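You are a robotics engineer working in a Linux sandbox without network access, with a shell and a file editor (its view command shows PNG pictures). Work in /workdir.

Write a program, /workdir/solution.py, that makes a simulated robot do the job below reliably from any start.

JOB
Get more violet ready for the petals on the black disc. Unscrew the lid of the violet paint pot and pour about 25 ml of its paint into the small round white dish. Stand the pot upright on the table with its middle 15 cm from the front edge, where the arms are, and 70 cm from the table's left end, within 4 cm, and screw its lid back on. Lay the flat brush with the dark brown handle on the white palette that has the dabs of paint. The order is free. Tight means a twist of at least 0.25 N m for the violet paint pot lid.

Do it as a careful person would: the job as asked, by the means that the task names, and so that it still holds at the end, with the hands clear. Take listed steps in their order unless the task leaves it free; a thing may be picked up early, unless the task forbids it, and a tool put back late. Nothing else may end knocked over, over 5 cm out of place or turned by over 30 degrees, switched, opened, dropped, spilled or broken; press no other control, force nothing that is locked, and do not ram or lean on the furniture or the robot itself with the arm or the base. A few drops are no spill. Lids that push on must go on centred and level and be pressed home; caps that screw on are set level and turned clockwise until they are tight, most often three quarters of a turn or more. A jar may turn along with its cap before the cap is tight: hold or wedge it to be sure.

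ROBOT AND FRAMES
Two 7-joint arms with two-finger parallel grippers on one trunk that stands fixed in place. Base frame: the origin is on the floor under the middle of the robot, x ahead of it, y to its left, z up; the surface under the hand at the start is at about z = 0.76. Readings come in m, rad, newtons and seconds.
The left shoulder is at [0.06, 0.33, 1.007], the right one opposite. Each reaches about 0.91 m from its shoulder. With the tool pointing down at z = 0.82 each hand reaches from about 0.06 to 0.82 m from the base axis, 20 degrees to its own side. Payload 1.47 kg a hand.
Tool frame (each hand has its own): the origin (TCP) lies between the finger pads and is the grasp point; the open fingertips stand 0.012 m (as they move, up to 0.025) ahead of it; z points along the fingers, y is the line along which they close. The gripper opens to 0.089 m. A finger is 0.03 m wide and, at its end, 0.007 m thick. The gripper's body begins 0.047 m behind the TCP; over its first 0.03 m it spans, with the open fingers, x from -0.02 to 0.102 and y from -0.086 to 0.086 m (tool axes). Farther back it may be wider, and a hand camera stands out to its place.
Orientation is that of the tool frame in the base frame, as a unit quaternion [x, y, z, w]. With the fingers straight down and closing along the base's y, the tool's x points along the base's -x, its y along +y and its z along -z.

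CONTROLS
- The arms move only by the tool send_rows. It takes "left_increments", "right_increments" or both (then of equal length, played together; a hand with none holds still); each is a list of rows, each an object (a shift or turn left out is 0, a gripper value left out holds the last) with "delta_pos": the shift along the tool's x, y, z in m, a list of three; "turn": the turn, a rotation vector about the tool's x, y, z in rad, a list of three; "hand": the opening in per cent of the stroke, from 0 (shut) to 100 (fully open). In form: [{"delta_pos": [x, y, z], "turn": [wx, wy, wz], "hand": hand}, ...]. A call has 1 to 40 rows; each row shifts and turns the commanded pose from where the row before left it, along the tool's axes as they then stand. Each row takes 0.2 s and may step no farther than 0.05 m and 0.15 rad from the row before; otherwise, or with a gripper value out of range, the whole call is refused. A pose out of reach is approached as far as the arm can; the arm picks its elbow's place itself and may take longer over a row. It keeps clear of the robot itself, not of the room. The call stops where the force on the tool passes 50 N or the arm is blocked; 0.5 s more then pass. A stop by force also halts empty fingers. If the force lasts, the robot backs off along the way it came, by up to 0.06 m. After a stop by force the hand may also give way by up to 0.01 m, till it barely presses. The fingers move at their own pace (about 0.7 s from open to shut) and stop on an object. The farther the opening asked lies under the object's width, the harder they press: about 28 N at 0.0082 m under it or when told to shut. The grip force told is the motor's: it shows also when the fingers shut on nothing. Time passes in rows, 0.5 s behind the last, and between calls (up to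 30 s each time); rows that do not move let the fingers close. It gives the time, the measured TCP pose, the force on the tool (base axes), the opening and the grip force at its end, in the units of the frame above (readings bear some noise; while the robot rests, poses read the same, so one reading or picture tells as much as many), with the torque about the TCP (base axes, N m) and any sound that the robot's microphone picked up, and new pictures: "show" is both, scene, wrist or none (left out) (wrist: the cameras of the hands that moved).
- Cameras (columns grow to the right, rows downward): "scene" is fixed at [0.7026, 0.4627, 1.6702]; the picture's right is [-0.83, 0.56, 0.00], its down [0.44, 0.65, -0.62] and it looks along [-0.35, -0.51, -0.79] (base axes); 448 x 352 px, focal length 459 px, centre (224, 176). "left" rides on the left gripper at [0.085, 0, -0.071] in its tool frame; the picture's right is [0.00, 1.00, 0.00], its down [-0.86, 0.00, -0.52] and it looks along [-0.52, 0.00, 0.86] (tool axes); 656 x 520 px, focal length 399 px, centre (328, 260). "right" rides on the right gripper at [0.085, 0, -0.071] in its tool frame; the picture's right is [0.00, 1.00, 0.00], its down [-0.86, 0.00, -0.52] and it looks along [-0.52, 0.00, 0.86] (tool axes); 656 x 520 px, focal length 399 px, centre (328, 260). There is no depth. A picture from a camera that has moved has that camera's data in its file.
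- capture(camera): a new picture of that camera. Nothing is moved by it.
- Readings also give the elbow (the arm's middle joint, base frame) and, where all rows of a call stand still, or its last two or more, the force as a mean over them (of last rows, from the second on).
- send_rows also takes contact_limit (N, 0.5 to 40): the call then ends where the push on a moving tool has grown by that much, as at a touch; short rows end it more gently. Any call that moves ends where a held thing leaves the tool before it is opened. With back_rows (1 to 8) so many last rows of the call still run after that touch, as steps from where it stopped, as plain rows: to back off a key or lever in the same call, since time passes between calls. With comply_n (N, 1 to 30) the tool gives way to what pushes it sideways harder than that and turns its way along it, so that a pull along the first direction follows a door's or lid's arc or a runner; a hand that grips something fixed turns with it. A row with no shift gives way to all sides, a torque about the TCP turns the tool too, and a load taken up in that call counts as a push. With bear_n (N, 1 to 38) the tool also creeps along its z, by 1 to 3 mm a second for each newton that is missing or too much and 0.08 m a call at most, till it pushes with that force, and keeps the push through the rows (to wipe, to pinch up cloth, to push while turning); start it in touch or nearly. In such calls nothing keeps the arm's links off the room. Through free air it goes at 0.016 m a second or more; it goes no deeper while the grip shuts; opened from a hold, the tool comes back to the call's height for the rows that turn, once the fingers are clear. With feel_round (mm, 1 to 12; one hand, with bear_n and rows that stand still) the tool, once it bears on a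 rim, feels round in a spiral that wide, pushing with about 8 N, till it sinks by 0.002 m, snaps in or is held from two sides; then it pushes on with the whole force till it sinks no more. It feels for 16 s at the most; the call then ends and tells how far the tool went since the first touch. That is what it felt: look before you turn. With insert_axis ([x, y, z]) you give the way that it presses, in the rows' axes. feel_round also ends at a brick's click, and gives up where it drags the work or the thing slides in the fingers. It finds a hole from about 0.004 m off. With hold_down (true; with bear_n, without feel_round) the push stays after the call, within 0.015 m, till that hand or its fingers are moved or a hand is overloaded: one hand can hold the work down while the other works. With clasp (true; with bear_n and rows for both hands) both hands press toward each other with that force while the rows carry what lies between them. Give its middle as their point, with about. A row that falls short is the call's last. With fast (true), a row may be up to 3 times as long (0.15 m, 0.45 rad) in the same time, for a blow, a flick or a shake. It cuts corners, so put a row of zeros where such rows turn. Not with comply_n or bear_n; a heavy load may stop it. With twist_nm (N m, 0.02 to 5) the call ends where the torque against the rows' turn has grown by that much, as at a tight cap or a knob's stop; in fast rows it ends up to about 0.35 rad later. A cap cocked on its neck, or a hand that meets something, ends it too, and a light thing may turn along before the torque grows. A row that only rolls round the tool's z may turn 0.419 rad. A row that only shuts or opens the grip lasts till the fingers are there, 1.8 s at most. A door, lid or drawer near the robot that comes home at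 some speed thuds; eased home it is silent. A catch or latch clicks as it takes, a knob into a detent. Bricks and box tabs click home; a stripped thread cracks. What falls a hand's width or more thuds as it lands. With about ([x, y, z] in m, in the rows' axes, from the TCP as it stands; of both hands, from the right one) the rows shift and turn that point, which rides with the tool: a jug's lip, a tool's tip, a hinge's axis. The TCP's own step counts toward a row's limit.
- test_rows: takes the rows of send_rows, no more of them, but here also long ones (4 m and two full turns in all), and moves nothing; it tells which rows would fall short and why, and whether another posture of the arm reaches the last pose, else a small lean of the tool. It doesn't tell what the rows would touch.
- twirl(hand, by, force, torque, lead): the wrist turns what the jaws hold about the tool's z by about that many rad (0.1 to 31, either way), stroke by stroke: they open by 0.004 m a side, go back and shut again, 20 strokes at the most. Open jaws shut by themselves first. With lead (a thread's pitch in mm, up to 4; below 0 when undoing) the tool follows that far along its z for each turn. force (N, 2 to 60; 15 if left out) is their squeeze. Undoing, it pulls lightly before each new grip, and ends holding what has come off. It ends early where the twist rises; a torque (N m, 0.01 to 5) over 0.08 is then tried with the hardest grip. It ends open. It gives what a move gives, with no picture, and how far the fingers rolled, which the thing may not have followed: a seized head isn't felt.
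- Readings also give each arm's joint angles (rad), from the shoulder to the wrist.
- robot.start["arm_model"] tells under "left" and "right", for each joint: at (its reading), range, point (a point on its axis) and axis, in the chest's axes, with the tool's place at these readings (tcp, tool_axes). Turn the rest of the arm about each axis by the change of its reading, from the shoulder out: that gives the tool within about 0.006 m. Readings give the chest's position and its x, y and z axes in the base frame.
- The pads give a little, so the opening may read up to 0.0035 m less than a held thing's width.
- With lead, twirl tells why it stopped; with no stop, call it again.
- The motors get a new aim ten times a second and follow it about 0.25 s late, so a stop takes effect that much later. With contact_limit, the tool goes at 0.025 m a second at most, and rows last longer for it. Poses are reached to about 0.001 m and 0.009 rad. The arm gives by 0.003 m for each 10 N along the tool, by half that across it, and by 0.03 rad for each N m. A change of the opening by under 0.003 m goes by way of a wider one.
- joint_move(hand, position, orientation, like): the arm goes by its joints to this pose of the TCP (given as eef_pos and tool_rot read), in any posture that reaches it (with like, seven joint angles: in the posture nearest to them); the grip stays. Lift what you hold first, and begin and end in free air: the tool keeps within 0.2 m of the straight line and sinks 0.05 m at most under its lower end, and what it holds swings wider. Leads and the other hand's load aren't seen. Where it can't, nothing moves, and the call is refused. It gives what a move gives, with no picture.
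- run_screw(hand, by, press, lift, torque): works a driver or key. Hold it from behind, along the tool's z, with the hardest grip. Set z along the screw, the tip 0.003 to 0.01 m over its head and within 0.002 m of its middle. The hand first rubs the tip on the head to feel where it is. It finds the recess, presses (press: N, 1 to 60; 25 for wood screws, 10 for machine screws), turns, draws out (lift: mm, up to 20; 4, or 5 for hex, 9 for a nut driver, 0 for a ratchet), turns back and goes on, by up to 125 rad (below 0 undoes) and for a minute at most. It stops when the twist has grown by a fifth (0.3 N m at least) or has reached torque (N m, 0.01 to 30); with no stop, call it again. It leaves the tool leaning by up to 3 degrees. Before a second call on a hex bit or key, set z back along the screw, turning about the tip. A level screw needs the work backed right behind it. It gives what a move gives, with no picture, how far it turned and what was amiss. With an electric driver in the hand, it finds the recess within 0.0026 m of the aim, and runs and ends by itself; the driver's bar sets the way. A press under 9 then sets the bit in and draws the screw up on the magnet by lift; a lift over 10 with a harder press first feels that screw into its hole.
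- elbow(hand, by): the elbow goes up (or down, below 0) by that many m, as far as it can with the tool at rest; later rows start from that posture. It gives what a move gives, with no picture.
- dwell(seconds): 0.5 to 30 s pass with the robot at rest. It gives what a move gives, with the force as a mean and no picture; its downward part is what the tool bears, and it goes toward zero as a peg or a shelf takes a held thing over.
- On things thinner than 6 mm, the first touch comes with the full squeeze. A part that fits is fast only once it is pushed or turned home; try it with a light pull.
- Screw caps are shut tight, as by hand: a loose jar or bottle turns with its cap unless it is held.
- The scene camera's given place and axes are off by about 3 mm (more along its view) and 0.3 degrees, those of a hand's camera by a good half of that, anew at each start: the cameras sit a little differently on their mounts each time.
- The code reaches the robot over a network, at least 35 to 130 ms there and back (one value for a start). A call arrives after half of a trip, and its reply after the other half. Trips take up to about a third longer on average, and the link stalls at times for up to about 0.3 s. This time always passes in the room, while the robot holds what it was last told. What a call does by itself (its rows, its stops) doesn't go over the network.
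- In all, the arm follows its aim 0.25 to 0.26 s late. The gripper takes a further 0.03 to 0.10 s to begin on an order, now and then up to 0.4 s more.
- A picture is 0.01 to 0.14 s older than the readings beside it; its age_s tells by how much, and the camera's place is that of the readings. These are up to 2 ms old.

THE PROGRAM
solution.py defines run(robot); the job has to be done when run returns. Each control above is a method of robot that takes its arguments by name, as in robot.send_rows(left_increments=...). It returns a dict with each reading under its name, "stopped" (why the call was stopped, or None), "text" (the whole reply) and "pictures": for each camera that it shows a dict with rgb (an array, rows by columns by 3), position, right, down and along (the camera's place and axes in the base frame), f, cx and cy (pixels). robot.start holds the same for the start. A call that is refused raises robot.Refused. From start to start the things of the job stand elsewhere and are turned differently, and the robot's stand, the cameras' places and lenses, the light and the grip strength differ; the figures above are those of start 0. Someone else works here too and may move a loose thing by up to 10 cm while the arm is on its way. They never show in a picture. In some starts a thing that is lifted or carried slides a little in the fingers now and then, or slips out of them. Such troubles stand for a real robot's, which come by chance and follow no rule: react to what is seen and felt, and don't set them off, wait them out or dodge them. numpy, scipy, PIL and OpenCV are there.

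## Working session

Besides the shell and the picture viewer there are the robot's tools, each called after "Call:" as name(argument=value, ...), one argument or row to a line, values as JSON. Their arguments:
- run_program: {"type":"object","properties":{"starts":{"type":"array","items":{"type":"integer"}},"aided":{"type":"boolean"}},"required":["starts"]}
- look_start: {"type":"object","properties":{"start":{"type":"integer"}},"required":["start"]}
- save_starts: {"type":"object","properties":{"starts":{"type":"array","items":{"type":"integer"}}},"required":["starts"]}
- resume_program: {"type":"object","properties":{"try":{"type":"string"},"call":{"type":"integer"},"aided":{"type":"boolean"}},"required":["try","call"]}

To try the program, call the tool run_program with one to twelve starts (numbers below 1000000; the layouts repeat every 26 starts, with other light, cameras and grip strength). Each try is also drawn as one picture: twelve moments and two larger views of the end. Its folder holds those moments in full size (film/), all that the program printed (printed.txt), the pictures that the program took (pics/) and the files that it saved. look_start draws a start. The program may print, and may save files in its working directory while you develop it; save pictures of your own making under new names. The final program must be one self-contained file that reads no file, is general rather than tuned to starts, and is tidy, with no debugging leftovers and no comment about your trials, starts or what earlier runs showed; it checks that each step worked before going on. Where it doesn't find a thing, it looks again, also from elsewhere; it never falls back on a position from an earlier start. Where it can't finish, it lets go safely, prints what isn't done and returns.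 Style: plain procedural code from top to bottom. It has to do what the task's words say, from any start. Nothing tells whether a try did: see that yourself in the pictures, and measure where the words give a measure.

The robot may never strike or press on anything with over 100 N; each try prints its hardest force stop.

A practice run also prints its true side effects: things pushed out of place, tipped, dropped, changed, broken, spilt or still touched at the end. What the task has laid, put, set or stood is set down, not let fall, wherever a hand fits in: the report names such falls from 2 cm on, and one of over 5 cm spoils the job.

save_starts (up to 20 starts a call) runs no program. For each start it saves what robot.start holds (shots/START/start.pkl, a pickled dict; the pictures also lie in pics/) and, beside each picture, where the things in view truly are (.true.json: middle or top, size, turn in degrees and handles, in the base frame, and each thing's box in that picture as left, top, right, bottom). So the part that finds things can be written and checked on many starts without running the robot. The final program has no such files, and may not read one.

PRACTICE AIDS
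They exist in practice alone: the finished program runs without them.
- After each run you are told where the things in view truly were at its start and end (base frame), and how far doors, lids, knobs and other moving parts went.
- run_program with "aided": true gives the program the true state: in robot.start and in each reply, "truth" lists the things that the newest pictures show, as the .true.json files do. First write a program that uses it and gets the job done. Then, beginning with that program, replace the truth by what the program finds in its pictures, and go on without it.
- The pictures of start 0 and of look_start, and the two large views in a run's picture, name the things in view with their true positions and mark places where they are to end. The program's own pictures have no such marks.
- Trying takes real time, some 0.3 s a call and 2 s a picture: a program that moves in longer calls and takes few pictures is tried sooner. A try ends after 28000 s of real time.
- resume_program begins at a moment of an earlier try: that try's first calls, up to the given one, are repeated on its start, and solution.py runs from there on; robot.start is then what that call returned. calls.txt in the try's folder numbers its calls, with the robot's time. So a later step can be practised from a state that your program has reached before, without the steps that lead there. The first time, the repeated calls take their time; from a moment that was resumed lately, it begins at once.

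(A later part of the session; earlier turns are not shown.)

```bash
cd /workdir; cat > mont.py <<'E'
import sys,numpy as np,cv2
def mont(paths,cols,out,scale=1.0,labels=None):
    ims=[]
    for i,p in enumerate(paths):
        im=cv2.imread(p) if isinstance(p,str) else p
        im=cv2.resize(im,None,fx=scale,fy=scale,interpolation=cv2.INTER_AREA if scale<1 else cv2.INTER_CUBIC)
        cv2.putText(im,labels[i] if labels else (p[-28:] if isinstance(p,str) else str(i)),(3,14),cv2.FONT_HERSHEY_SIMPLEX,0.45,(0,0,255),1)
        ims.append(im)
    h=max(i.shape[0] for i in ims);w=max(i.shape[1] for i in ims)
    rows=(len(ims)+cols-1)//cols
    M=np.zeros((rows*h,cols*w,3),np.uint8)
    for k,im in enumerate(ims):
        M[k//cols*h:k//cols*h+im.shape[0],k%cols*w:k%cols*w+im.shape[1]]=im
    cv2.imwrite(out,M)
if __name__=='__main__':
    mont(sys.argv[4:],int(sys.argv[2]),sys.argv[1],float(sys.argv[3]))
E
mkdir -p v; python3 mont.py v/a.png 4 1.0 $(for s in 0 1 2 4 5 9 11 13 15 20 24 25; do echo shots/$s/pics/000_scene.png; done)
python3 mont.py v/b.png 3 1.0 $(for s in 4 9 20; do echo shots/$s/pics/000_right.png; done) $(for s in 4 9 20; do echo shots/$s/pics/000_left.png; done)
python3 - <<'E'
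import json,glob
T={}
for c in ['scene','left','right']:
    for s in [1,27,28]:
        for t in json.load(open(f'/workdir/shots/{s}/pics/000_{c}.true.json'))['things']:
            if s==1 or (t['name'] not in T): T[t['name']]=(s,t)
for t in T.values(): print(t)
E
```

```text
(1, {'name': 'violet paint pot', 'centre': [0.42, 0.2, 0.795], 'size': [0.05, 0.05, 0.07], 'yaw': -90.0, 'tilt': 0, 'foot_top_z': [0.76, 0.83], 'box': [586, 137, 656, 200]})
(1, {'name': 'mixing dish', 'centre': [0.366, -0.1, 0.774], 'size': [0.086, 0.084, 0.029], 'yaw': -100.0, 'tilt': 0, 'foot_top_z': [0.76, 0.789], 'box': [265, 57, 362, 159]})
(1, {'name': 'craft table', 'top': [0.588, 0.0, 0.76], 'size': [1.56, 0.76], 'yaw': -90.0})
(1, {'name': 'brown flat brush', 'centre': [0.69, -0.042, 0.765], 'size': [0.158, 0.011, 0.009], 'yaw': 121.0, 'tilt': 0, 'foot_top_z': [0.76, 0.77], 'box': [312, 333, 417, 381]})
(1, {'name': 'paint palette', 'centre': [0.594, -0.197, 0.765], 'size': [0.182, 0.26, 0.011], 'yaw': -89.0, 'tilt': 0, 'foot_top_z': [0.76, 0.771], 'box': [141, 201, 316, 379]})
(1, {'name': 'violet paint pot lid', 'centre': [0.42, 0.2, 0.827], 'size': [0.044, 0.044, 0.013], 'yaw': -90.0, 'tilt': 0, 'foot_top_z': [0.82, 0.833], 'box': [626, 159, 656, 210]})
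(1, {'name': 'turntable plate', 'centre': [0.6, 0.33, 0.801], 'handles': [[0.526, 0.33, 0.802]], 'moves': 'turns', 'axis': [0.0, 0.0, 1.0], 'pivot': [0.6, 0.33, 0.799], 'now': -0.0, 'shut_open': [0.0, 360.0], 'box': [616, 287, 656, 373]})
(1, {'name': 'painting turntable', 'centre': [0.6, 0.33, 0.776], 'size': [0.11, 0.11, 0.032], 'yaw': -90.0, 'tilt': 0, 'foot_top_z': [0.76, 0.792], 'box': [615, 271, 656, 326]})
(1, {'name': 'yellow wide brush', 'centre': [0.56, 0.459, 0.765], 'size': [0.167, 0.021, 0.011], 'yaw': 3.0, 'tilt': 0, 'foot_top_z': [0.759, 0.771]})
(1, {'name': 'yellow wide brush bristles', 'centre': [0.653, 0.464, 0.766], 'moves': 'turns', 'axis': [-0.05, 1.0, 0.0], 'pivot': [0.644, 0.464, 0.766], 'now': 0.3, 'shut_open': [0.0, 65.0]})
(1, {'name': 'bouquet disc', 'centre': [0.69, 0.135, 0.761], 'size': [0.12, 0.12, 0.001], 'yaw': -90.0, 'tilt': 0, 'foot_top_z': [0.76, 0.761], 'box': [446, 322, 534, 387]})
(1, {'name': 'brown flat brush bristles', 'centre': [0.645, 0.032, 0.766], 'moves': 'turns', 'axis': [-0.86, -0.51, 0.0], 'pivot': [0.649, 0.027, 0.766], 'now': 0.2, 'shut_open': [0.0, 65.0], 'box': [414, 329, 428, 339]})
(1, {'name': 'old silver disc', 'centre': [0.54, 0.58, 0.761], 'size': [0.12, 0.12, 0.001], 'yaw': -78.0, 'tilt': 0, 'foot_top_z': [0.76, 0.761]})
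(1, {'name': 'stirring stick', 'centre': [0.77, 0.335, 0.761], 'size': [0.114, 0.01, 0.002], 'yaw': -82.0, 'tilt': 0, 'foot_top_z': [0.76, 0.762], 'box': [576, 390, 656, 402]})
(1, {'name': 'half-painted disc', 'centre': [0.646, -0.019, 0.761], 'size': [0.12, 0.12, 0.001], 'yaw': 12.0, 'tilt': 0, 'foot_top_z': [0.76, 0.761], 'box': [335, 294, 427, 365]})
(27, {'name': 'rinse jar', 'centre': [0.67, -0.365, 0.805], 'size': [0.074, 0.074, 0.09], 'yaw': -90.0, 'tilt': 0, 'foot_top_z': [0.76, 0.85], 'box': [206, 294, 244, 345]})
(27, {'name': 'blue round brush', 'centre': [0.805, -0.119, 0.764], 'size': [0.16, 0.008, 0.007], 'yaw': -87.0, 'tilt': 0, 'foot_top_z': [0.759, 0.768], 'box': [326, 258, 362, 312]})
(27, {'name': 'paint rag', 'centre': [0.537, -0.416, 0.761], 'corners': [[0.617, -0.482, 0.767], [0.604, -0.336, 0.762], [0.456, -0.349, 0.761], [0.475, -0.496, 0.763]], 'top_z': 0.767, 'own_corners': [[0.456, -0.349, 0.761], [0.475, -0.496, 0.763], [0.617, -0.482, 0.767], [0.604, -0.336, 0.762]], 'lies_open': 1.0, 'box': [116, 257, 211, 352]})
(27, {'name': 'red liner brush', 'centre': [0.8, 0.068, 0.763], 'size': [0.16, 0.007, 0.006], 'yaw': 86.0, 'tilt': 0, 'foot_top_z': [0.759, 0.767], 'box': [363, 209, 400, 249]})
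```

View /workdir/v/a.png

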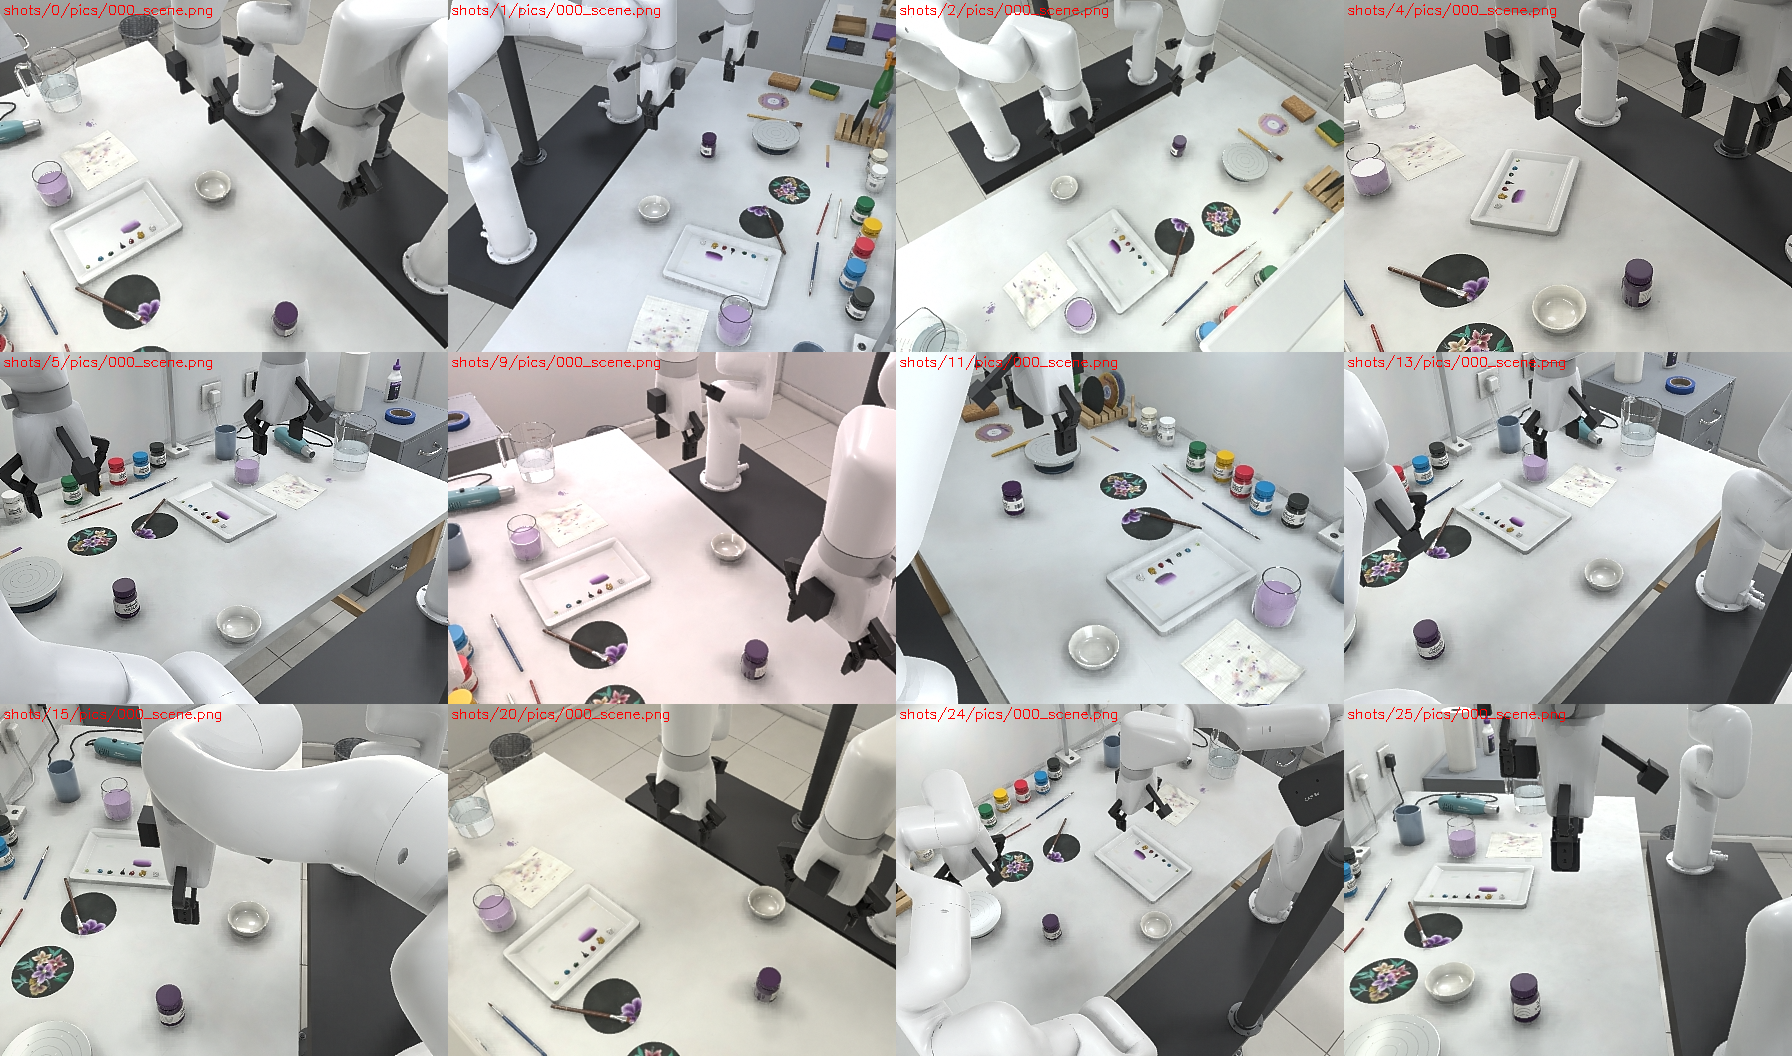

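View /workdir/v/b.png

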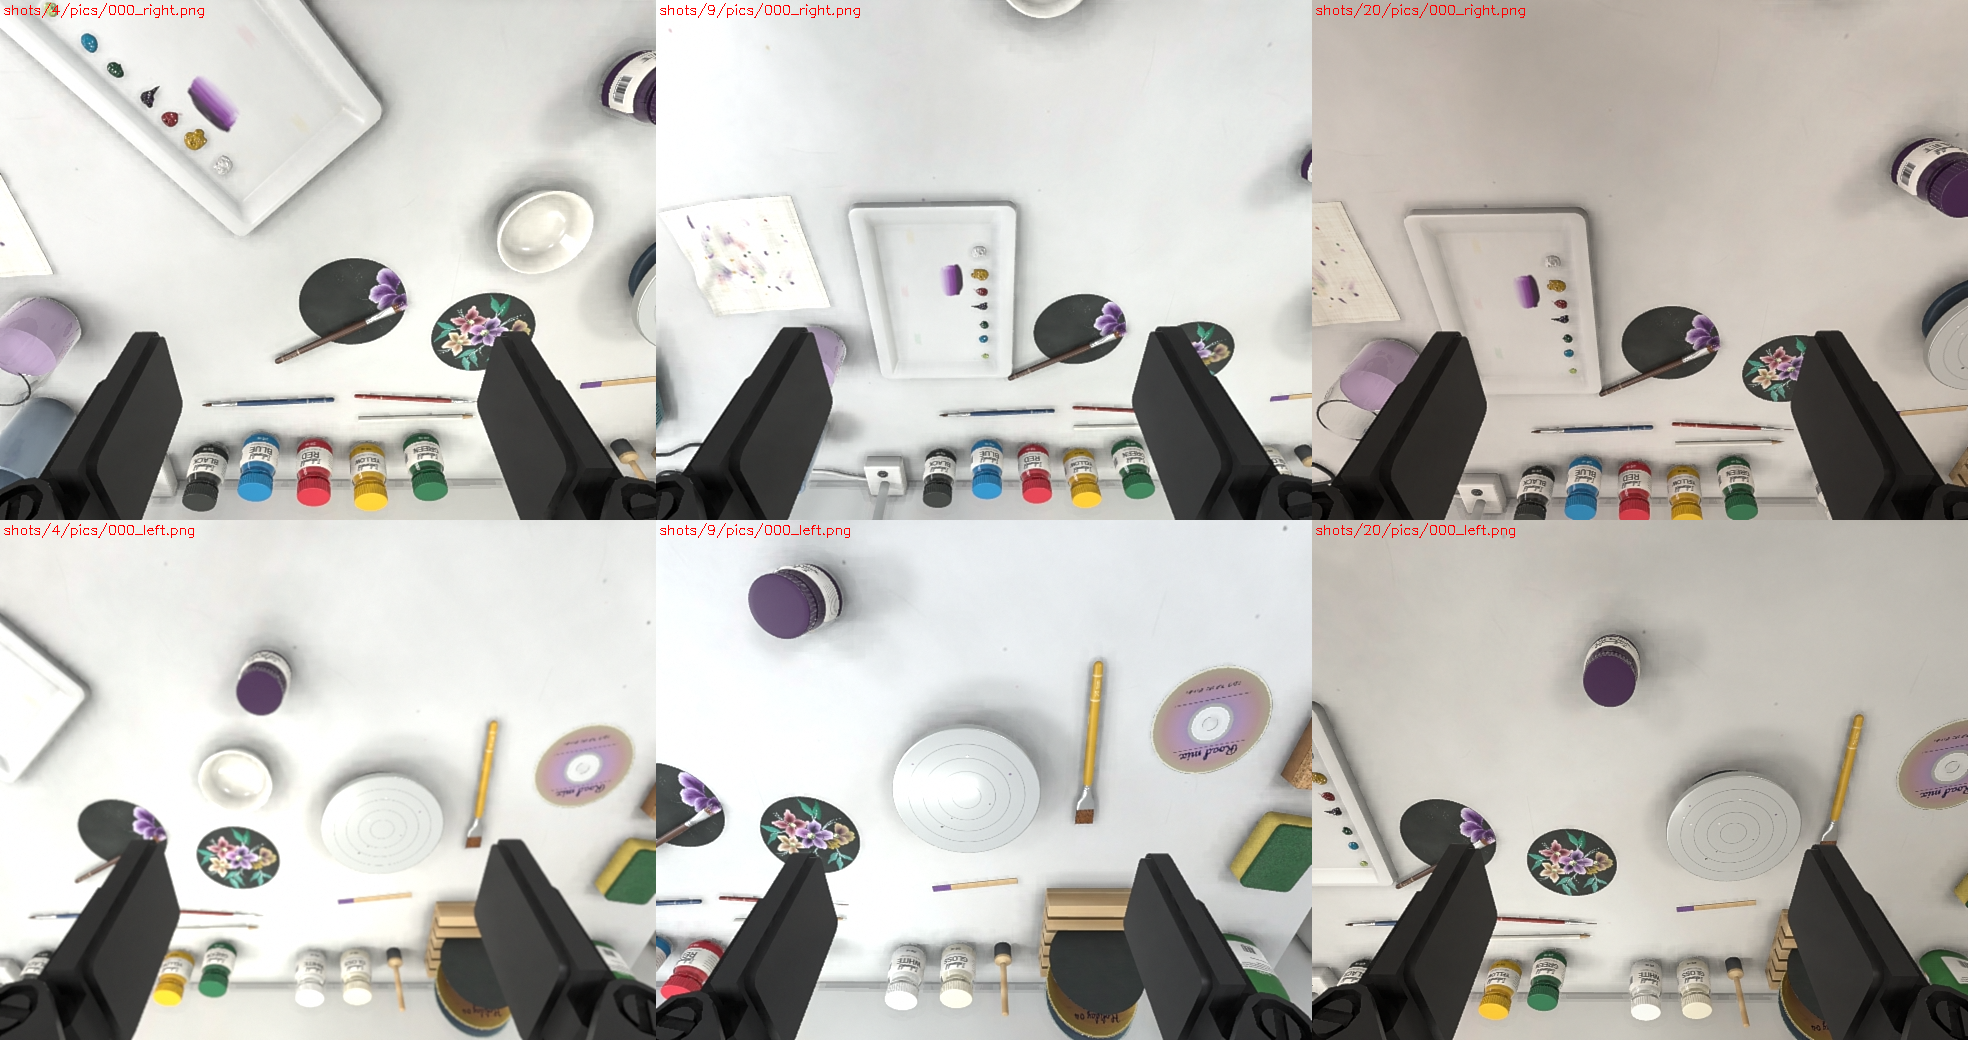

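```bash
cd /workdir; cat > lib0.py <<'E'
import numpy as np, cv2, time
from scipy.spatial.transform import Rotation as Rot
def rz(a): return Rot.from_rotvec([0,0,a]).as_matrix()
def tool(az,pitch,roll=0.0):
    az,pitch,roll=np.radians([az,pitch,roll])
    z=np.array([np.cos(az)*np.cos(pitch),np.sin(az)*np.cos(pitch),-np.sin(pitch)])
    y=np.array([-np.sin(az),np.cos(az),0.0])
    return np.column_stack([np.cross(y,z),y,z])@rz(roll)
S={}
def upd(r):
    S['r']=r
    return r
def pose(h):
    r=S['r']
    return np.array(r[h+'_eef_pos'],float),Rot.from_quat(r[h+'_tool_rot']).as_matrix()
def mkrows(p0,R0,p1,R1,n,hand=None):
    w=Rot.from_matrix(R0.T@R1).as_rotvec()
    rows=[];R=R0
    for k in range(n):
        d={'delta_pos':(R.T@(p1-p0)/n).tolist(),'turn':(w/n).tolist()}
        if hand is not None: d['hand']=hand
        rows.append(d); R=R@Rot.from_rotvec(w/n).as_matrix()
    return rows
def move(robot,h,p1,R1=None,step=0.04,ang=0.13,hand=None,show='none',**kw):
    p0,R0=pose(h); p1=np.array(p1,float)
    if R1 is None: R1=R0
    a=np.linalg.norm(Rot.from_matrix(R0.T@R1).as_rotvec())
    n=int(max(1,np.ceil(np.linalg.norm(p1-p0)/step),np.ceil(a/ang)))
    rows=mkrows(p0,R0,p1,R1,n,hand)
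    for i in range(0,n,40):
        r=upd(robot.send_rows(**{h+'_increments':rows[i:i+40]},show=show if i+40>=n else 'none',**kw))
        if r['stopped']: break
    p,R=pose(h)
    print('move',h,np.round(p1,4),'err mm',np.round((p-p1)*1000,1),'deg',np.round(np.degrees(Rot.from_matrix(R@R1.T).as_rotvec()),2),r['stopped'],'q',r[h+'_joint angles'],'F',r[h+'_wrist_force'],'w',r[h+'_gripper_width'],'t',r['t'])
    return r
def grip(robot,h,v,n=1):
    r=upd(robot.send_rows(**{h+'_increments':[{'hand':v}]*n}))
    print('grip',h,v,r[h+'_gripper_width'],r[h+'_finger_force'],r['stopped'],r['left_wrist_force'],r['right_wrist_force'])
    return r
def truth(r,name):
    for t in r.get('truth',[]):
        if t['name']==name: return t
E
cat > exp.py <<'E'
def run(robot):
    upd(robot.start)
    print(robot.start.keys()); print(robot.start['truth'])
    print([a for a in dir(robot) if not a.startswith('_')])
    r=move(robot,'left',[0.35,0.40,1.12],tool(45,90),show='wrist'); print(r['text'])
    r=move(robot,'left',[0.35,0.55,1.12],tool(90,90),show='wrist')
    r=move(robot,'left',[0.35,0.40,1.12],tool(45,90))
    r=move(robot,'left',[0.42,0.20,0.98],tool(0,90),show='wrist')
    r=move(robot,'right',[0.40,-0.10,1.02],tool(60,60))
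    r=move(robot,'right',[0.40,-0.03,1.0],tool(90,0),show='both'); print(r['text'])
    r=robot.capture(camera='left'); print(r['text'])
    r=move(robot,'left',[0.42,0.20,0.98],tool(-90,90),show='both')
    r=upd(robot.capture(camera='right'))
    r=move(robot,'left',[0.42,0.20,0.98],tool(-90,90),hand=55,show='none')
    r=upd(robot.capture(camera='right'))
    r=move(robot,'left',[0.42,0.20,0.98],tool(0,90),hand=55,show='none')
    r=upd(robot.capture(camera='right'))
    for s in [0.5,2,2,5,5,10,10,30,30]:
        r=upd(robot.dwell(seconds=s)); print(s,r['right_wrist_force'],r['right_torque'],r['left_wrist_force'])
    print(r['text'])
E
cat lib0.py exp.py > solution.py
```

```text
(no output)
```

Call:
run_program(
  starts=[1],
  aided=true,
)

```text
start 1: the program crashed; ended at 16 s after 9 calls; force stops 0; side effects: none; picture: runs/003_start1/film.png
truly, at the start (base frame, m): violet paint pot middle [0.42, 0.2, 0.795], turned -90.0 degrees; mixing dish middle [0.366, -0.1, 0.774], turned -100.0 degrees; craft table top [0.588, 0.0, 0.76], turned -90.0 degrees; brown flat brush middle [0.69, -0.042, 0.765], turned 121.0 degrees; paint palette middle [0.594, -0.197, 0.765], turned -89.0 degrees; violet paint pot lid middle [0.42, 0.2, 0.827], turned -90.0 degrees; turntable plate middle [0.6, 0.33, 0.801], turned to -0.0 degrees (shut 0.0, open 360.0); painting turntable middle [0.6, 0.33, 0.776], turned -90.0 degrees; yellow wide brush middle [0.56, 0.459, 0.765], turned 3.0 degrees; yellow wide brush bristles middle [0.653, 0.464, 0.766], turned to 0.3 degrees (shut 0.0, open 65.0); bouquet disc middle [0.69, 0.135, 0.761], turned -90.0 degrees; brown flat brush bristles middle [0.645, 0.032, 0.766], turned to 0.2 degrees (shut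 0.0, open 65.0); old silver disc middle [0.54, 0.58, 0.761], turned -78.0 degrees; stirring stick middle [0.77, 0.335, 0.761], turned -82.0 degrees; half-painted disc middle [0.646, -0.019, 0.761], turned 12.0 degrees
truly, at the end (base frame, m): violet paint pot middle [0.42, 0.2, 0.795], turned -90.0 degrees; mixing dish middle [0.366, -0.1, 0.774], turned -100.0 degrees; craft table top [0.588, 0.0, 0.76], turned -90.0 degrees; brown flat brush middle [0.69, -0.042, 0.765], turned 121.0 degrees; paint palette middle [0.594, -0.197, 0.765], turned -89.0 degrees; violet paint pot lid middle [0.42, 0.2, 0.827], turned -90.0 degrees; turntable plate middle [0.6, 0.33, 0.801], turned to -0.0 degrees (shut 0.0, open 360.0); painting turntable middle [0.6, 0.33, 0.776], turned -90.0 degrees; brown flat brush bristles middle [0.645, 0.032, 0.766], turned to 0.2 degrees (shut 0.0, open 65.0); half-painted disc middle [0.646, -0.019, 0.761], turned 12.0 degrees; bouquet disc middle [0.69, 0.135, 0.761], turned -90.0 degrees; yellow wide brush middle [0.56, 0.459, 0.765], turned 3.0 degrees; stirring stick middle [0.77, 0.335, 0.761], turned -82.0 degrees
truly, parts that move: turntable plate turns from 0 (shut) to 360 (open) degrees: -0 at the start, -0 to -0 on the way, -0 at the end; yellow wide brush bristles turns from 0 (shut) to 65 (open) degrees: 0.3 at the start, 0.3 to 0.3 on the way, 0.3 at the end; brown flat brush bristles turns from 0 (shut) to 65 (open) degrees: 0.2 at the start, 0.2 to 0.2 on the way, 0.2 at the end
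.5, -1.1] w 0.0889 t 4.0
move left [0.35 0.4  1.12] err mm [-1.  -1.6  0.8] deg [-0.04  0.11  0.03] None q [0.766, -0.789, -0.585, 2.101, -0.407, 1.73, -2.094] F [0.1, -0.7, -0.2] w 0.0889 t 6.0
move left [0.42 0.2  0.98] err mm [-1.8  2.8 -0.1] deg [ 0.34  0.11 -0.34] None q [1.23, -0.445, -0.78, 2.302, -0.335, 1.19, -2.515] F [0.4, -0.4, -0.3] w 0.0889 t 8.2
move right [ 0.4  -0.1   1.02] err mm [-0.2  0.6 -0.4] deg [-0.11  0.1  -0.02] None q [1.604, -0.976, -0.932, 2.52, -0.78, 0.881, -3.061] F [0.0, 0.1, -0.5] w 0.0887 t 10.7
move right [ 0.4  -0.03  1.  ] err mm [ -0.9 -36.   12. ] deg [-31.15   8.67 -14.61] None q [1.902, -2.028, -1.234, 2.63, -1.513, 1.115, -3.063] F [-0.3, -0.2, -0.6] w 0.0887 t 12.3
t: 12.3
left_eef_pos: [0.4183, 0.2031, 0.9799]
left_tool_rot: [0.002, 1.0, 0.002, -0.001]
left_wrist_force: [1.0, 0.9, -0.6]
left_torque: [0.0, 0.03, 0.0]
left_gripper_width: 0.0889
left_finger_force: 0.0
left_joint angles: [1.229, -0.447, -0.778, 2.304, -0.335, 1.189, -2.513]
left_elbow: [0.0646, 0.4283, 1.2906]
right_eef_pos: [0.3991, -0.066, 1.012]
right_tool_rot: [-0.51, 0.71, 0.317, 0.368]
right_wrist_force: [-0.3, -0.2, -0.6]
right_torque: [0.0, -0.01, 0.02]
right_gripper_width: 0.0887
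right_finger_force: 0.0
right_joint angles: [1.902, -2.028, -1.234, 2.63, -1.513, 1.115, -3.063]
right_elbow: [0.1925, -0.5701, 0.8931]
right hand out of reach, approached as far as the arm can: row 5 (row 5: joint 2, 7 at its end (1 is at the shoulder); short by 0.005 m and 0.105 rad)
right joints allow a turn about the tool's z of: [6.109, 0.0]
chest position: [-0.0, 0.0001, 1.007]
chest axes: [[1.0, 0.0001, 0.0], [-0.0001, 1.0, 0.0], [0.0, 0.0, 1.0]]
taken
move left [0.42 0.2  0.98] err mm [-0.5 -2.8  1.6] deg [-0.08  0.24  7.87] None q [2.726, -2.019, -0.534, 2.129, -1.47, 2.662, -3.058] F [-0.6, 0.4, -0.9] w 0.0889 t 15.8
Traceback (most recent call last):
  File "solution.py", line 56, in run
    r=move(robot,'left',[0.42,0.20,0.98],tool(-90,90),hand=55,show='none')
  File "solution.py", line 25, in move
    p0,R0=pose(h); p1=np.array(p1,float)
          ~~~~^^^
  File "solution.py", line 15, in pose
    return np.array(r[h+'_eef_pos'],float),Rot.from_quat(r[h+'_tool_rot']).as_matrix()
                    ~^^^^^^^^^^^^^^
KeyError: 'left_eef_pos'
```

```bash
cd /workdir; ls -R runs/003_start1; cat runs/003_start1/printed.txt | cut -c1-400 | head -40; cat runs/003_start1/calls.txt
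```

```text
runs/003_start1:
calls.txt
film
film.png
pics
printed.txt
solution.py

runs/003_start1/film:
00_0s.png
01_0s.png
02_6s.png
03_6s.png
04_6s.png
05_12s.png
06_12s.png
07_16s.png
08_16s.png
09_16s.png
10_16s.png
11_16s.png

runs/003_start1/pics:
000_left.json
000_left.png
000_right.json
000_right.png
000_scene.json
000_scene.png
001_left.json
001_left.png
002_left.json
002_left.png
005_left.json
005_left.png
007_right.json
007_right.png
007_scene.json
007_scene.png
008_left.json
008_left.png
009_left.json
009_left.png
009_scene.json
009_scene.png
010_right.json
010_right.png
dict_keys(['stopped', 'text', 't', 'left_eef_pos', 'left_tool_rot', 'left_wrist_force', 'left_torque', 'left_gripper_width', 'left_finger_force', 'left_joint angles', 'left_elbow', 'right_eef_pos', 'right_tool_rot', 'right_wrist_force', 'right_torque', 'right_gripper_width', 'right_finger_force', 'right_joint angles', 'right_elbow', 'chest position', 'chest axes', 'truth', 'pictures', 'arm_model']
[{'name': 'violet paint pot', 'centre': [0.42, 0.2, 0.795], 'size': [0.05, 0.05, 0.07], 'yaw': -90.0, 'tilt': 0, 'foot_top_z': [0.76, 0.83]}, {'name': 'mixing dish', 'centre': [0.366, -0.1, 0.774], 'size': [0.086, 0.084, 0.029], 'yaw': -100.0, 'tilt': 0, 'foot_top_z': [0.76, 0.789]}, {'name': 'craft table', 'top': [0.588, 0.0, 0.76], 'size': [1.56, 0.76], 'yaw': -90.0}, {'name': 'brown flat brush'
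['Refused', 'start']
move left [0.35 0.4  1.12] err mm [ 1.5 -0.3 -1.3] deg [-0.21 -0.09  0.03] None q [0.763, -0.789, -0.592, 2.105, -0.408, 1.716, -2.098] F [-0.7, -0.1, -0.3] w 0.0889 t 2.0
t: 2.0
left_eef_pos: [0.3515, 0.3997, 1.1187]
left_tool_rot: [-0.383, 0.924, -0.002, 0.0]
left_wrist_force: [-0.7, -0.1, -0.3]
left_torque: [0.04, 0.02, 0.04]
left_gripper_width: 0.0889
left_finger_force: 0.0
left_joint angles: [0.763, -0.789, -0.592, 2.105, -0.408, 1.716, -2.098]
left_elbow: [-0.0449, 0.4742, 1.2464]
right_eef_pos: [0.3819, -0.0872, 1.0878]
right_tool_rot: [0.0, 1.0, 0.0, 0.0]
right_wrist_force: [-0.2, -0.1, -0.3]
right_torque: [0.04, 0.01, 0.03]
right_gripper_width: 0.0887
right_finger_force: 0.1
right_joint angles: [0.789, -0.255, -0.122, 1.958, -0.031, 1.436, -2.466]
right_elbow: [0.05, -0.3522, 1.3025]
left joints allow a turn about the tool's z of: [1.92, -6.283]
chest position: [-0.0, -0.0001, 1.007]
chest axes: [[1.0, 0.0, 0.0], [0.0, 1.0, 0.0001], [0.0, -0.0001, 1.0]]
move left [0.35 0.55 1.12] err mm [-0.3  1.1  0.2] deg [ 0.24 -0.08  0.  ] None q [0.543, -0.648, -0.799, 1.944, -0.452, 1.669, -1.765] F [0.5, -0.5, -1.1] w 0.0889 t 4.0
move left [0.35 0.4  1.12] err mm [-1.  -1.6  0.8] deg [-0.04  0.11  0.03] None q [0.766, -0.789, -0.585, 2.101, -0.407, 1.73, -2.094] F [0.1, -0.7, -0.2] w 0.0889 t 6.0
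move left [0.42 0.2  0.98] err mm [-1.8  2.8 -0.1] deg [ 0.34  0.11 -0.34] None q [1.23, -0.445, -0.78, 2.302, -0.335, 1.19, -2.515] F [0.4, -0.4, -0.3] w 0.0889 t 8.2
move right [ 0.4  -0.1   1.02] err mm [-0.2  0.6 -0.4] deg [-0.11  0.1  -0.02] None q [1.604, -0.976, -0.932, 2.52, -0.78, 0.881, -3.061] F [0.0, 0.1, -0.5] w 0.0887 t 10.7
move right [ 0.4  -0.03  1.  ] err mm [ -0.9 -36.   12. ] deg [-31.15   8.67 -14.61] None q [1.902, -2.028, -1.234, 2.63, -1.513, 1.115, -3.063] F [-0.3, -0.2, -0.6] w 0.0887 t 12.3
t: 12.3
left_eef_pos: [0.4183, 0.2031, 0.9799]
left_tool_rot: [0.002, 1.0, 0.002, -0.001]
left_wrist_force: [1.0, 0.9, -0.6]
left_torque: [0.0, 0.03, 0.0]
left_gripper_width: 0.0889
left_finger_force: 0.0
left_joint angles: [1.229, -0.447, -0.778, 2.304, -0.335, 1.189, -2.513]
left_elbow: [0.0646, 0.4283, 1.2906]
right_eef_pos: [0.3991, -0.066, 1.012]
right_tool_rot: [-0.51, 0.71, 0.317, 0.368]
1 2.0 s send_rows
2 4.0 s send_rows
3 6.0 s send_rows
4 8.2 s send_rows
5 10.7 s send_rows
6 12.3 s send_rows
7 12.4 s capture
8 15.8 s send_rows
9 15.9 s capture
```

View /workdir/runs/003_start1/film.png

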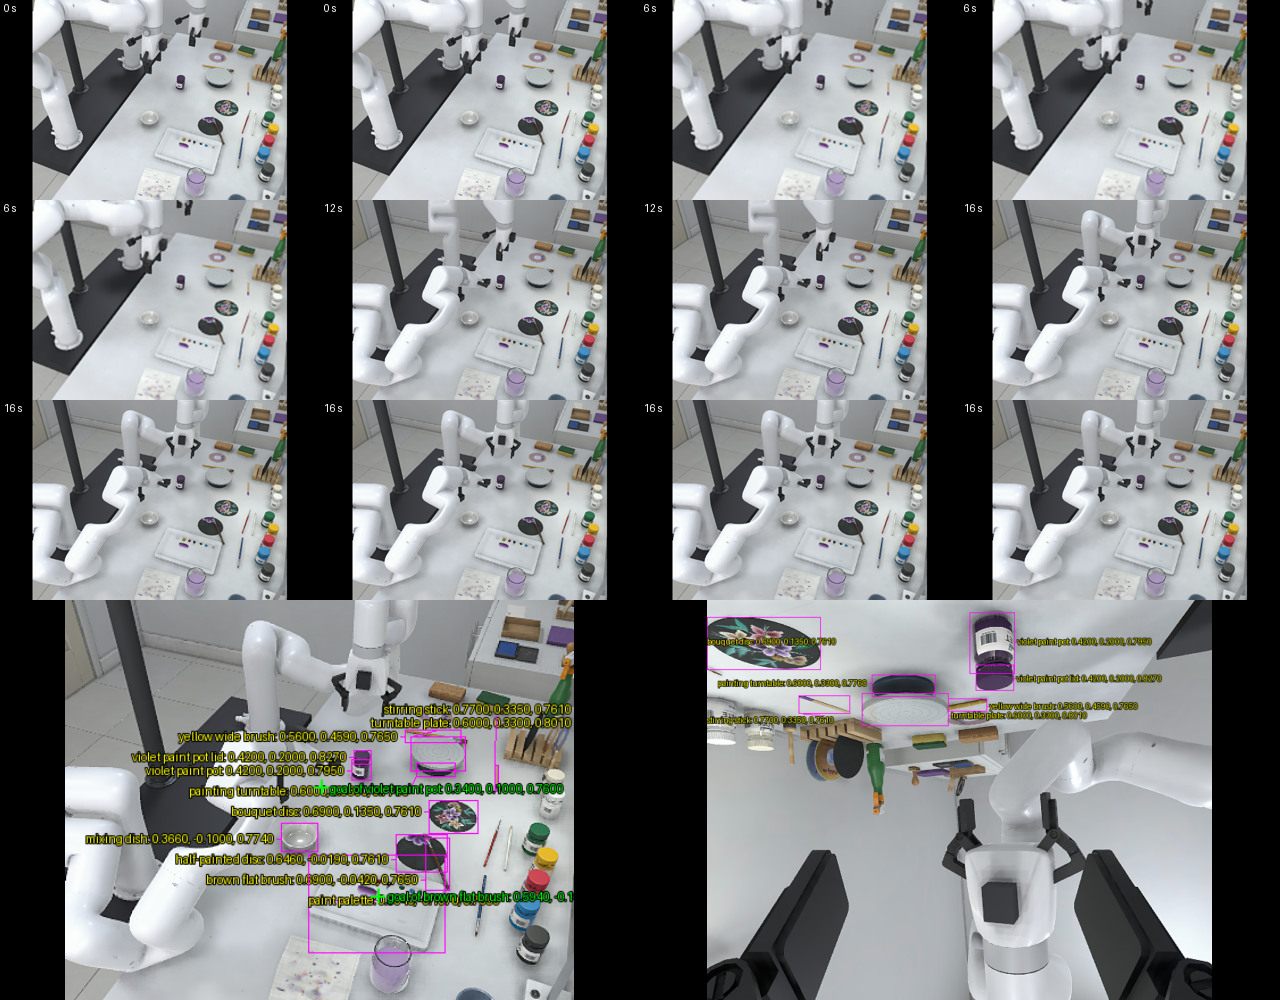

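```bash
cd /workdir; python3 mont.py v/a.png 3 1.0 runs/003_start1/pics/{001_left,002_left,005_left,007_right,008_left,010_right}.png
```

```text
(no output)
```

View /workdir/v/a.png

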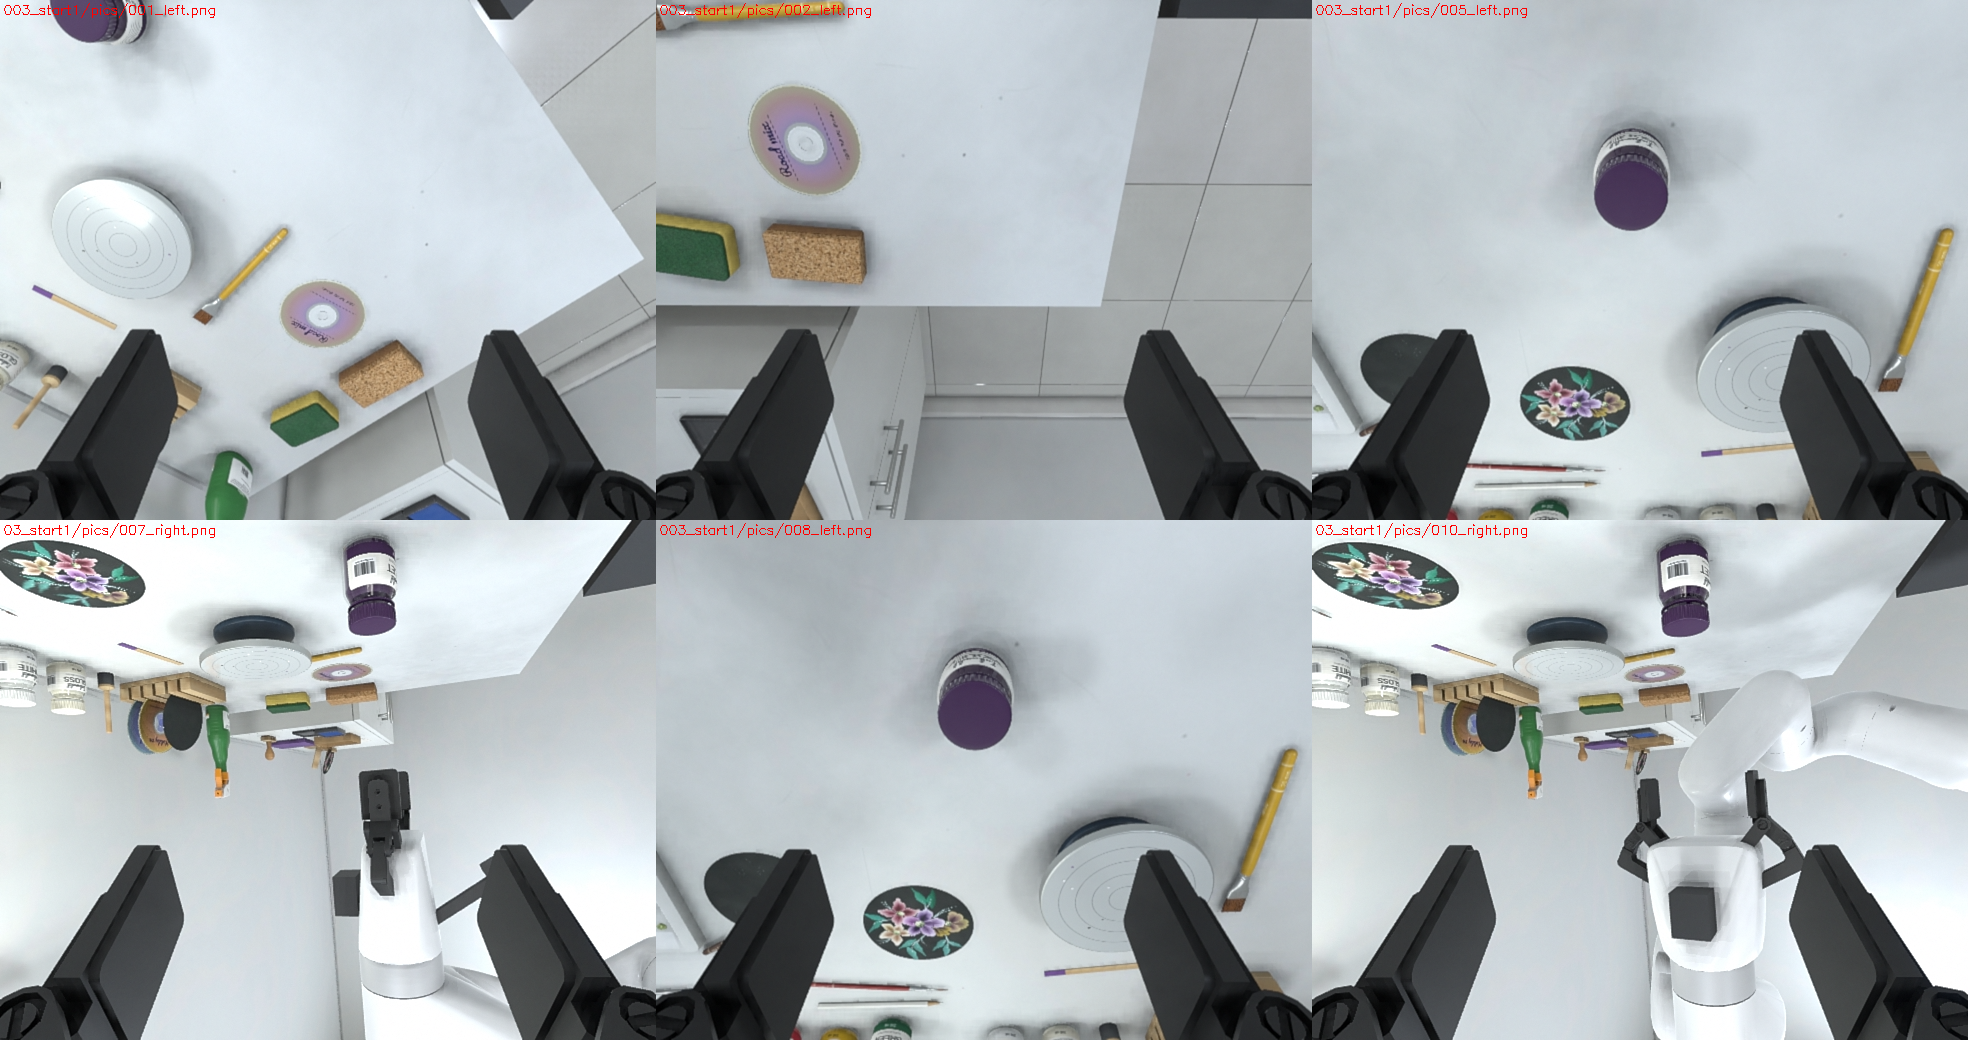

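```bash
cd /workdir; cat > kin.py <<'E'
import numpy as np,pickle
from scipy.spatial.transform import Rotation as Rot
from lib0 import tool,rz
AM=pickle.load(open('/workdir/shots/0/start.pkl','rb'))['arm_model']
CH=np.array([0,0,1.007])
def rod(a,t):
    K=np.array([[0,-a[2],a[1]],[a[2],0,-a[0]],[-a[1],a[0],0]])
    return np.eye(3)+np.sin(t)*K+(1-np.cos(t))*K@K
M={h:dict(at=np.array(m['at']),rng=np.array(m['range']),pt=np.array(m['point'])+CH,ax=np.array(m['axis'])/np.linalg.norm(m['axis'],axis=1)[:,None],tcp=np.array(m['tcp'])+CH,R=np.array(m['tool_axes']).T) for h,m in AM.items()}
def fk(h,q):
    m=M[h];R=np.eye(3);t=np.zeros(3);P=[];A=[]
    for i in range(7):
        p=R@m['pt'][i]+t;a=R@m['ax'][i];P.append(p);A.append(a)
        Q=rod(a,q[i]-m['at'][i]);R=Q@R;t=Q@(t-p)+p
    return R@m['tcp']+t,R@m['R'],np.array(P),np.array(A)
def ik(h,p,R,q0,it=60,clip=True):
    q=np.array(q0,float);rng=M[h]['rng']
    for _ in range(it):
        t,T,P,A=fk(h,q)
        e=np.r_[p-t,0.3*Rot.from_matrix(R@T.T).as_rotvec()]
        if np.linalg.norm(e)<2e-4: return q,True
        J=np.vstack([np.cross(A,t-P).T,0.3*A.T])
        dq=J.T@np.linalg.solve(J@J.T+1e-4*np.eye(6),e)
        dq*=min(1,0.4/np.abs(dq).max())
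        q=q+dq
        if clip: q=np.clip(q,rng[:,0],rng[:,1])
    return q,False
def margin(h,q):
    rng=M[h]['rng'];return np.minimum(q-rng[:,0],rng[:,1]-q)
def sols(h,p,R,n=40,seed=0):
    g=np.random.default_rng(seed);rng=M[h]['rng'];out=[]
    for _ in range(n):
        q,ok=ik(h,np.array(p),R,g.uniform(rng[:,0],rng[:,1]))
        if ok: out.append(q)
    return out
if __name__=='__main__':
    np.set_printoptions(precision=2,suppress=True,linewidth=200)
    print(fk('right',[1.902, -2.028, -1.234, 2.63, -1.513, 1.115, -3.063])[0])
    print(fk('left',[2.726, -2.019, -0.534, 2.129, -1.47, 2.662, -3.058])[0])
    for h in M: print(h,fk(h,np.zeros(7)))
    for p,az in [((0.42,0.15,0.89),90),((0.42,0.15,0.89),60),((0.42,0.15,0.89),30),((0.55,0.1,0.89),90),((0.55,0.1,0.89),45)]:
        print(p,az)
        ss=sols('right',p,tool(az,0),60)
        for q in sorted(ss,key=lambda q:-fk('right',q)[2][3][2])[::3]:
            P=fk('right',q)[2]
            print('  ',q,'elbow',P[3],'marg',margin('right',q).min().round(2))
E
python3 kin.py
```

```text
[ 0.4  -0.07  1.01]
[0.42 0.2  0.98]
left (array([-0.04,  0.33,  1.89]), array([[-1.,  0.,  0.],
       [-0., -1.,  0.],
       [ 0.,  0.,  1.]]), array([[ 0.06,  0.33,  1.01],
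       [ 0.06,  0.33,  1.01],
       [ 0.06,  0.33,  1.3 ],
       [ 0.11,  0.33,  1.3 ],
       [ 0.04,  0.33,  1.64],
       [ 0.04,  0.33,  1.64],
       [-0.04,  0.33,  1.74]]), array([[ 0.,  0., -1.],
       [ 0.,  1.,  0.],
       [-0.,  0., -1.],
       [ 0.,  1., -0.],
       [-0., -0., -1.],
       [ 0.,  1., -0.],
       [-0., -0., -1.]]))
right (array([-0.04, -0.33,  1.89]), array([[-1.,  0.,  0.],
       [-0., -1.,  0.],
       [ 0.,  0.,  1.]]), array([[ 0.06, -0.33,  1.01],
       [ 0.06, -0.33,  1.01],
       [ 0.06, -0.33,  1.3 ],
       [ 0.11, -0.33,  1.3 ],
       [ 0.03, -0.33,  1.64],
       [ 0.03, -0.33,  1.64],
       [-0.04, -0.33,  1.74]]), array([[ 0.,  0.,  1.],
       [ 0.,  1.,  0.],
       [-0.,  0.,  1.],
       [-0.,  1.,  0.],
       [-0., -0.,  1.],
       [ 0.,  1., -0.],
       [ 0.,  0.,  1.]]))
(0.42, 0.15, 0.89) 90
   [-2.42 -0.51  3.03  2.19  2.16  1.36  0.39] elbow [ 0.21 -0.21  1.24] marg 0.03
   [ 1.29  0.65 -0.72  2.23  2.35  1.61  0.56] elbow [ 0.15 -0.14  1.22] marg 0.7
   [-1.69 -0.75  2.26  2.24  2.45  1.7   0.64] elbow [ 0.13 -0.11  1.2 ] marg 0.61
   [ 2.83 -0.89 -2.11  2.13  1.84  0.74  0.13] elbow [ 0.31 -0.36  1.17] marg 0.23
   [ 1.9   1.56 -1.29  2.29 -3.05  1.97  1.33] elbow [ 0.01 -0.04  1.  ] marg 0.0
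   [ 1.9   1.56 -1.29  2.29 -3.05  1.97  1.33] elbow [ 0.01 -0.04  1.  ] marg 0.0
   [-0.45  1.77  1.23  1.83 -2.29 -0.3  -2.72] elbow [ 0.34 -0.41  0.93] marg 0.29
   [ 2.69 -1.85 -1.73  1.73 -3.05 -0.27 -1.97] elbow [ 0.33 -0.41  0.92] marg 0.0
   [-0.49  2.    1.7   1.89  1.99 -0.34 -0.77] elbow [ 0.32 -0.41  0.89] marg 0.06
   [ 2.03  2.06 -1.37  2.26 -2.6   1.81  1.74] elbow [-0.01 -0.08  0.86] marg 0.0
(0.42, 0.15, 0.89) 60
   [ 0.87  0.39 -0.01  2.38  2.94  1.21  0.07] elbow [ 0.16 -0.21  1.26] marg 0.11
   [ 0.19  0.49  0.64  2.37  2.85  1.14 -0.17] elbow [ 0.23 -0.27  1.25] marg 0.2
   [ 0.73  0.89  0.13  2.21 -0.24 -1.5   3.05] elbow [ 0.25 -0.15  1.15] marg 0.0
   [-2.21 -0.89  3.04  2.2  -0.18 -1.53 -3.05] elbow [ 0.22 -0.12  1.15] marg 0.0
   [ 1.82  1.58 -1.2   2.21  0.27 -1.48 -1.86] elbow [ 0.03 -0.03  0.98] marg 0.18
   [-0.75 -1.84  1.83  2.34 -2.77  1.03  1.58] elbow [-0.11 -0.1   0.92] marg 0.19
   [ 1.95  2.05 -1.46  2.26  0.4  -1.34 -1.35] elbow [ 0.01 -0.07  0.87] marg 0.01
(0.42, 0.15, 0.89) 30
   [-2.08 -0.44 -3.05  2.31 -2.5   1.27 -0.26] elbow [ 0.14 -0.18  1.25] marg 0.0
   [ 1.27  0.44 -0.13  2.3  -2.46  1.22 -0.2 ] elbow [ 0.12 -0.17  1.25] marg 0.59
   [ 0.49  0.53  0.64  2.34 -2.62  1.42 -0.45] elbow [ 0.21 -0.21  1.24] marg 0.43
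   [ 2.02  0.69 -0.9   2.25 -2.33  0.93  0.09] elbow [ 0.   -0.12  1.21] marg 0.73
   [ 2.22  0.94 -1.12  2.22 -2.29  0.72  0.29] elbow [-0.05 -0.1   1.16] marg 0.77
   [-2.02 -0.92 -3.05  2.07  0.65 -1.5   3.  ] elbow [ 0.17 -0.09  1.14] marg 0.0
   [-0.12  1.14  1.19  2.38 -3.05  1.63 -1.01] elbow [ 0.34 -0.31  1.11] marg 0.0
   [-0.21  1.39  1.25  2.38  3.05  1.63 -1.21] elbow [ 0.36 -0.34  1.04] marg 0.0
   [-0.8  -1.8   1.86  2.35  0.43 -0.58 -1.64] elbow [-0.1  -0.09  0.93] marg 0.23
   [ 0.18  2.06  1.56  2.03 -0.46 -1.65  1.37] elbow [ 0.3  -0.23  0.87] marg 0.0
(0.55, 0.1, 0.89) 90
   [-2.62 -0.71  2.98  1.85  1.96  1.44  0.58] elbow [ 0.26 -0.22  1.19] marg 0.07
   [ 0.96  0.85 -0.69  1.88  2.23  1.71  0.71] elbow [ 0.23 -0.15  1.17] marg 0.83
   [ 2.81 -0.99 -2.23  1.83  1.44  0.81  0.51] elbow [ 0.32 -0.38  1.14] marg 0.24
   [-0.52  1.31  1.24  1.86  1.04  0.49  0.64] elbow [ 0.33 -0.43  1.07] marg 0.75
   [ 3.01 -1.44 -2.32  1.22 -2.06 -0.9  -2.43] elbow [ 0.36 -0.33  1.01] marg 0.05
   [ 1.46  1.67 -1.37  1.95 -3.05  2.08  1.4 ] elbow [ 0.14 -0.05  0.97] marg 0.0
   [ 1.46  1.67 -1.37  1.95 -3.05  2.08  1.4 ] elbow [ 0.14 -0.05  0.97] marg 0.0
   [ 2.88 -1.73 -1.77  1.12 -2.9  -0.72 -1.96] elbow [ 0.35 -0.35  0.95] marg 0.15
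   [ 2.48 -2.02 -1.64  1.9  -0.7   0.34  1.83] elbow [ 0.3  -0.45  0.88] marg 0.0
(0.55, 0.1, 0.89) 45
   [-2.36 -0.5   3.05  2.19  3.05  1.12  0.08] elbow [ 0.2  -0.2   1.24] marg 0.0
   [ 2.86 -0.85 -2.17  2.16  2.86  0.99 -0.54] elbow [ 0.3  -0.36  1.18] marg 0.19
   [ 0.56  0.95  0.14  2.02 -0.14 -1.38  3.05] elbow [ 0.28 -0.18  1.14] marg 0.0
   [ 0.56  0.95  0.14  2.02 -0.14 -1.38  3.05] elbow [ 0.28 -0.18  1.14] marg 0.0
   [ 1.57  1.57 -1.2   2.04  0.27 -1.31 -1.92] elbow [ 0.11 -0.04  0.99] marg 0.35
   [-1.46 -2.02  1.63  2.09  0.35 -1.18 -1.38] elbow [ 0.08 -0.06  0.88] marg 0.0
   [-0.36  2.06  1.52  2.16 -0.29 -0.99  1.3 ] elbow [ 0.32 -0.37  0.87] marg 0.0
```

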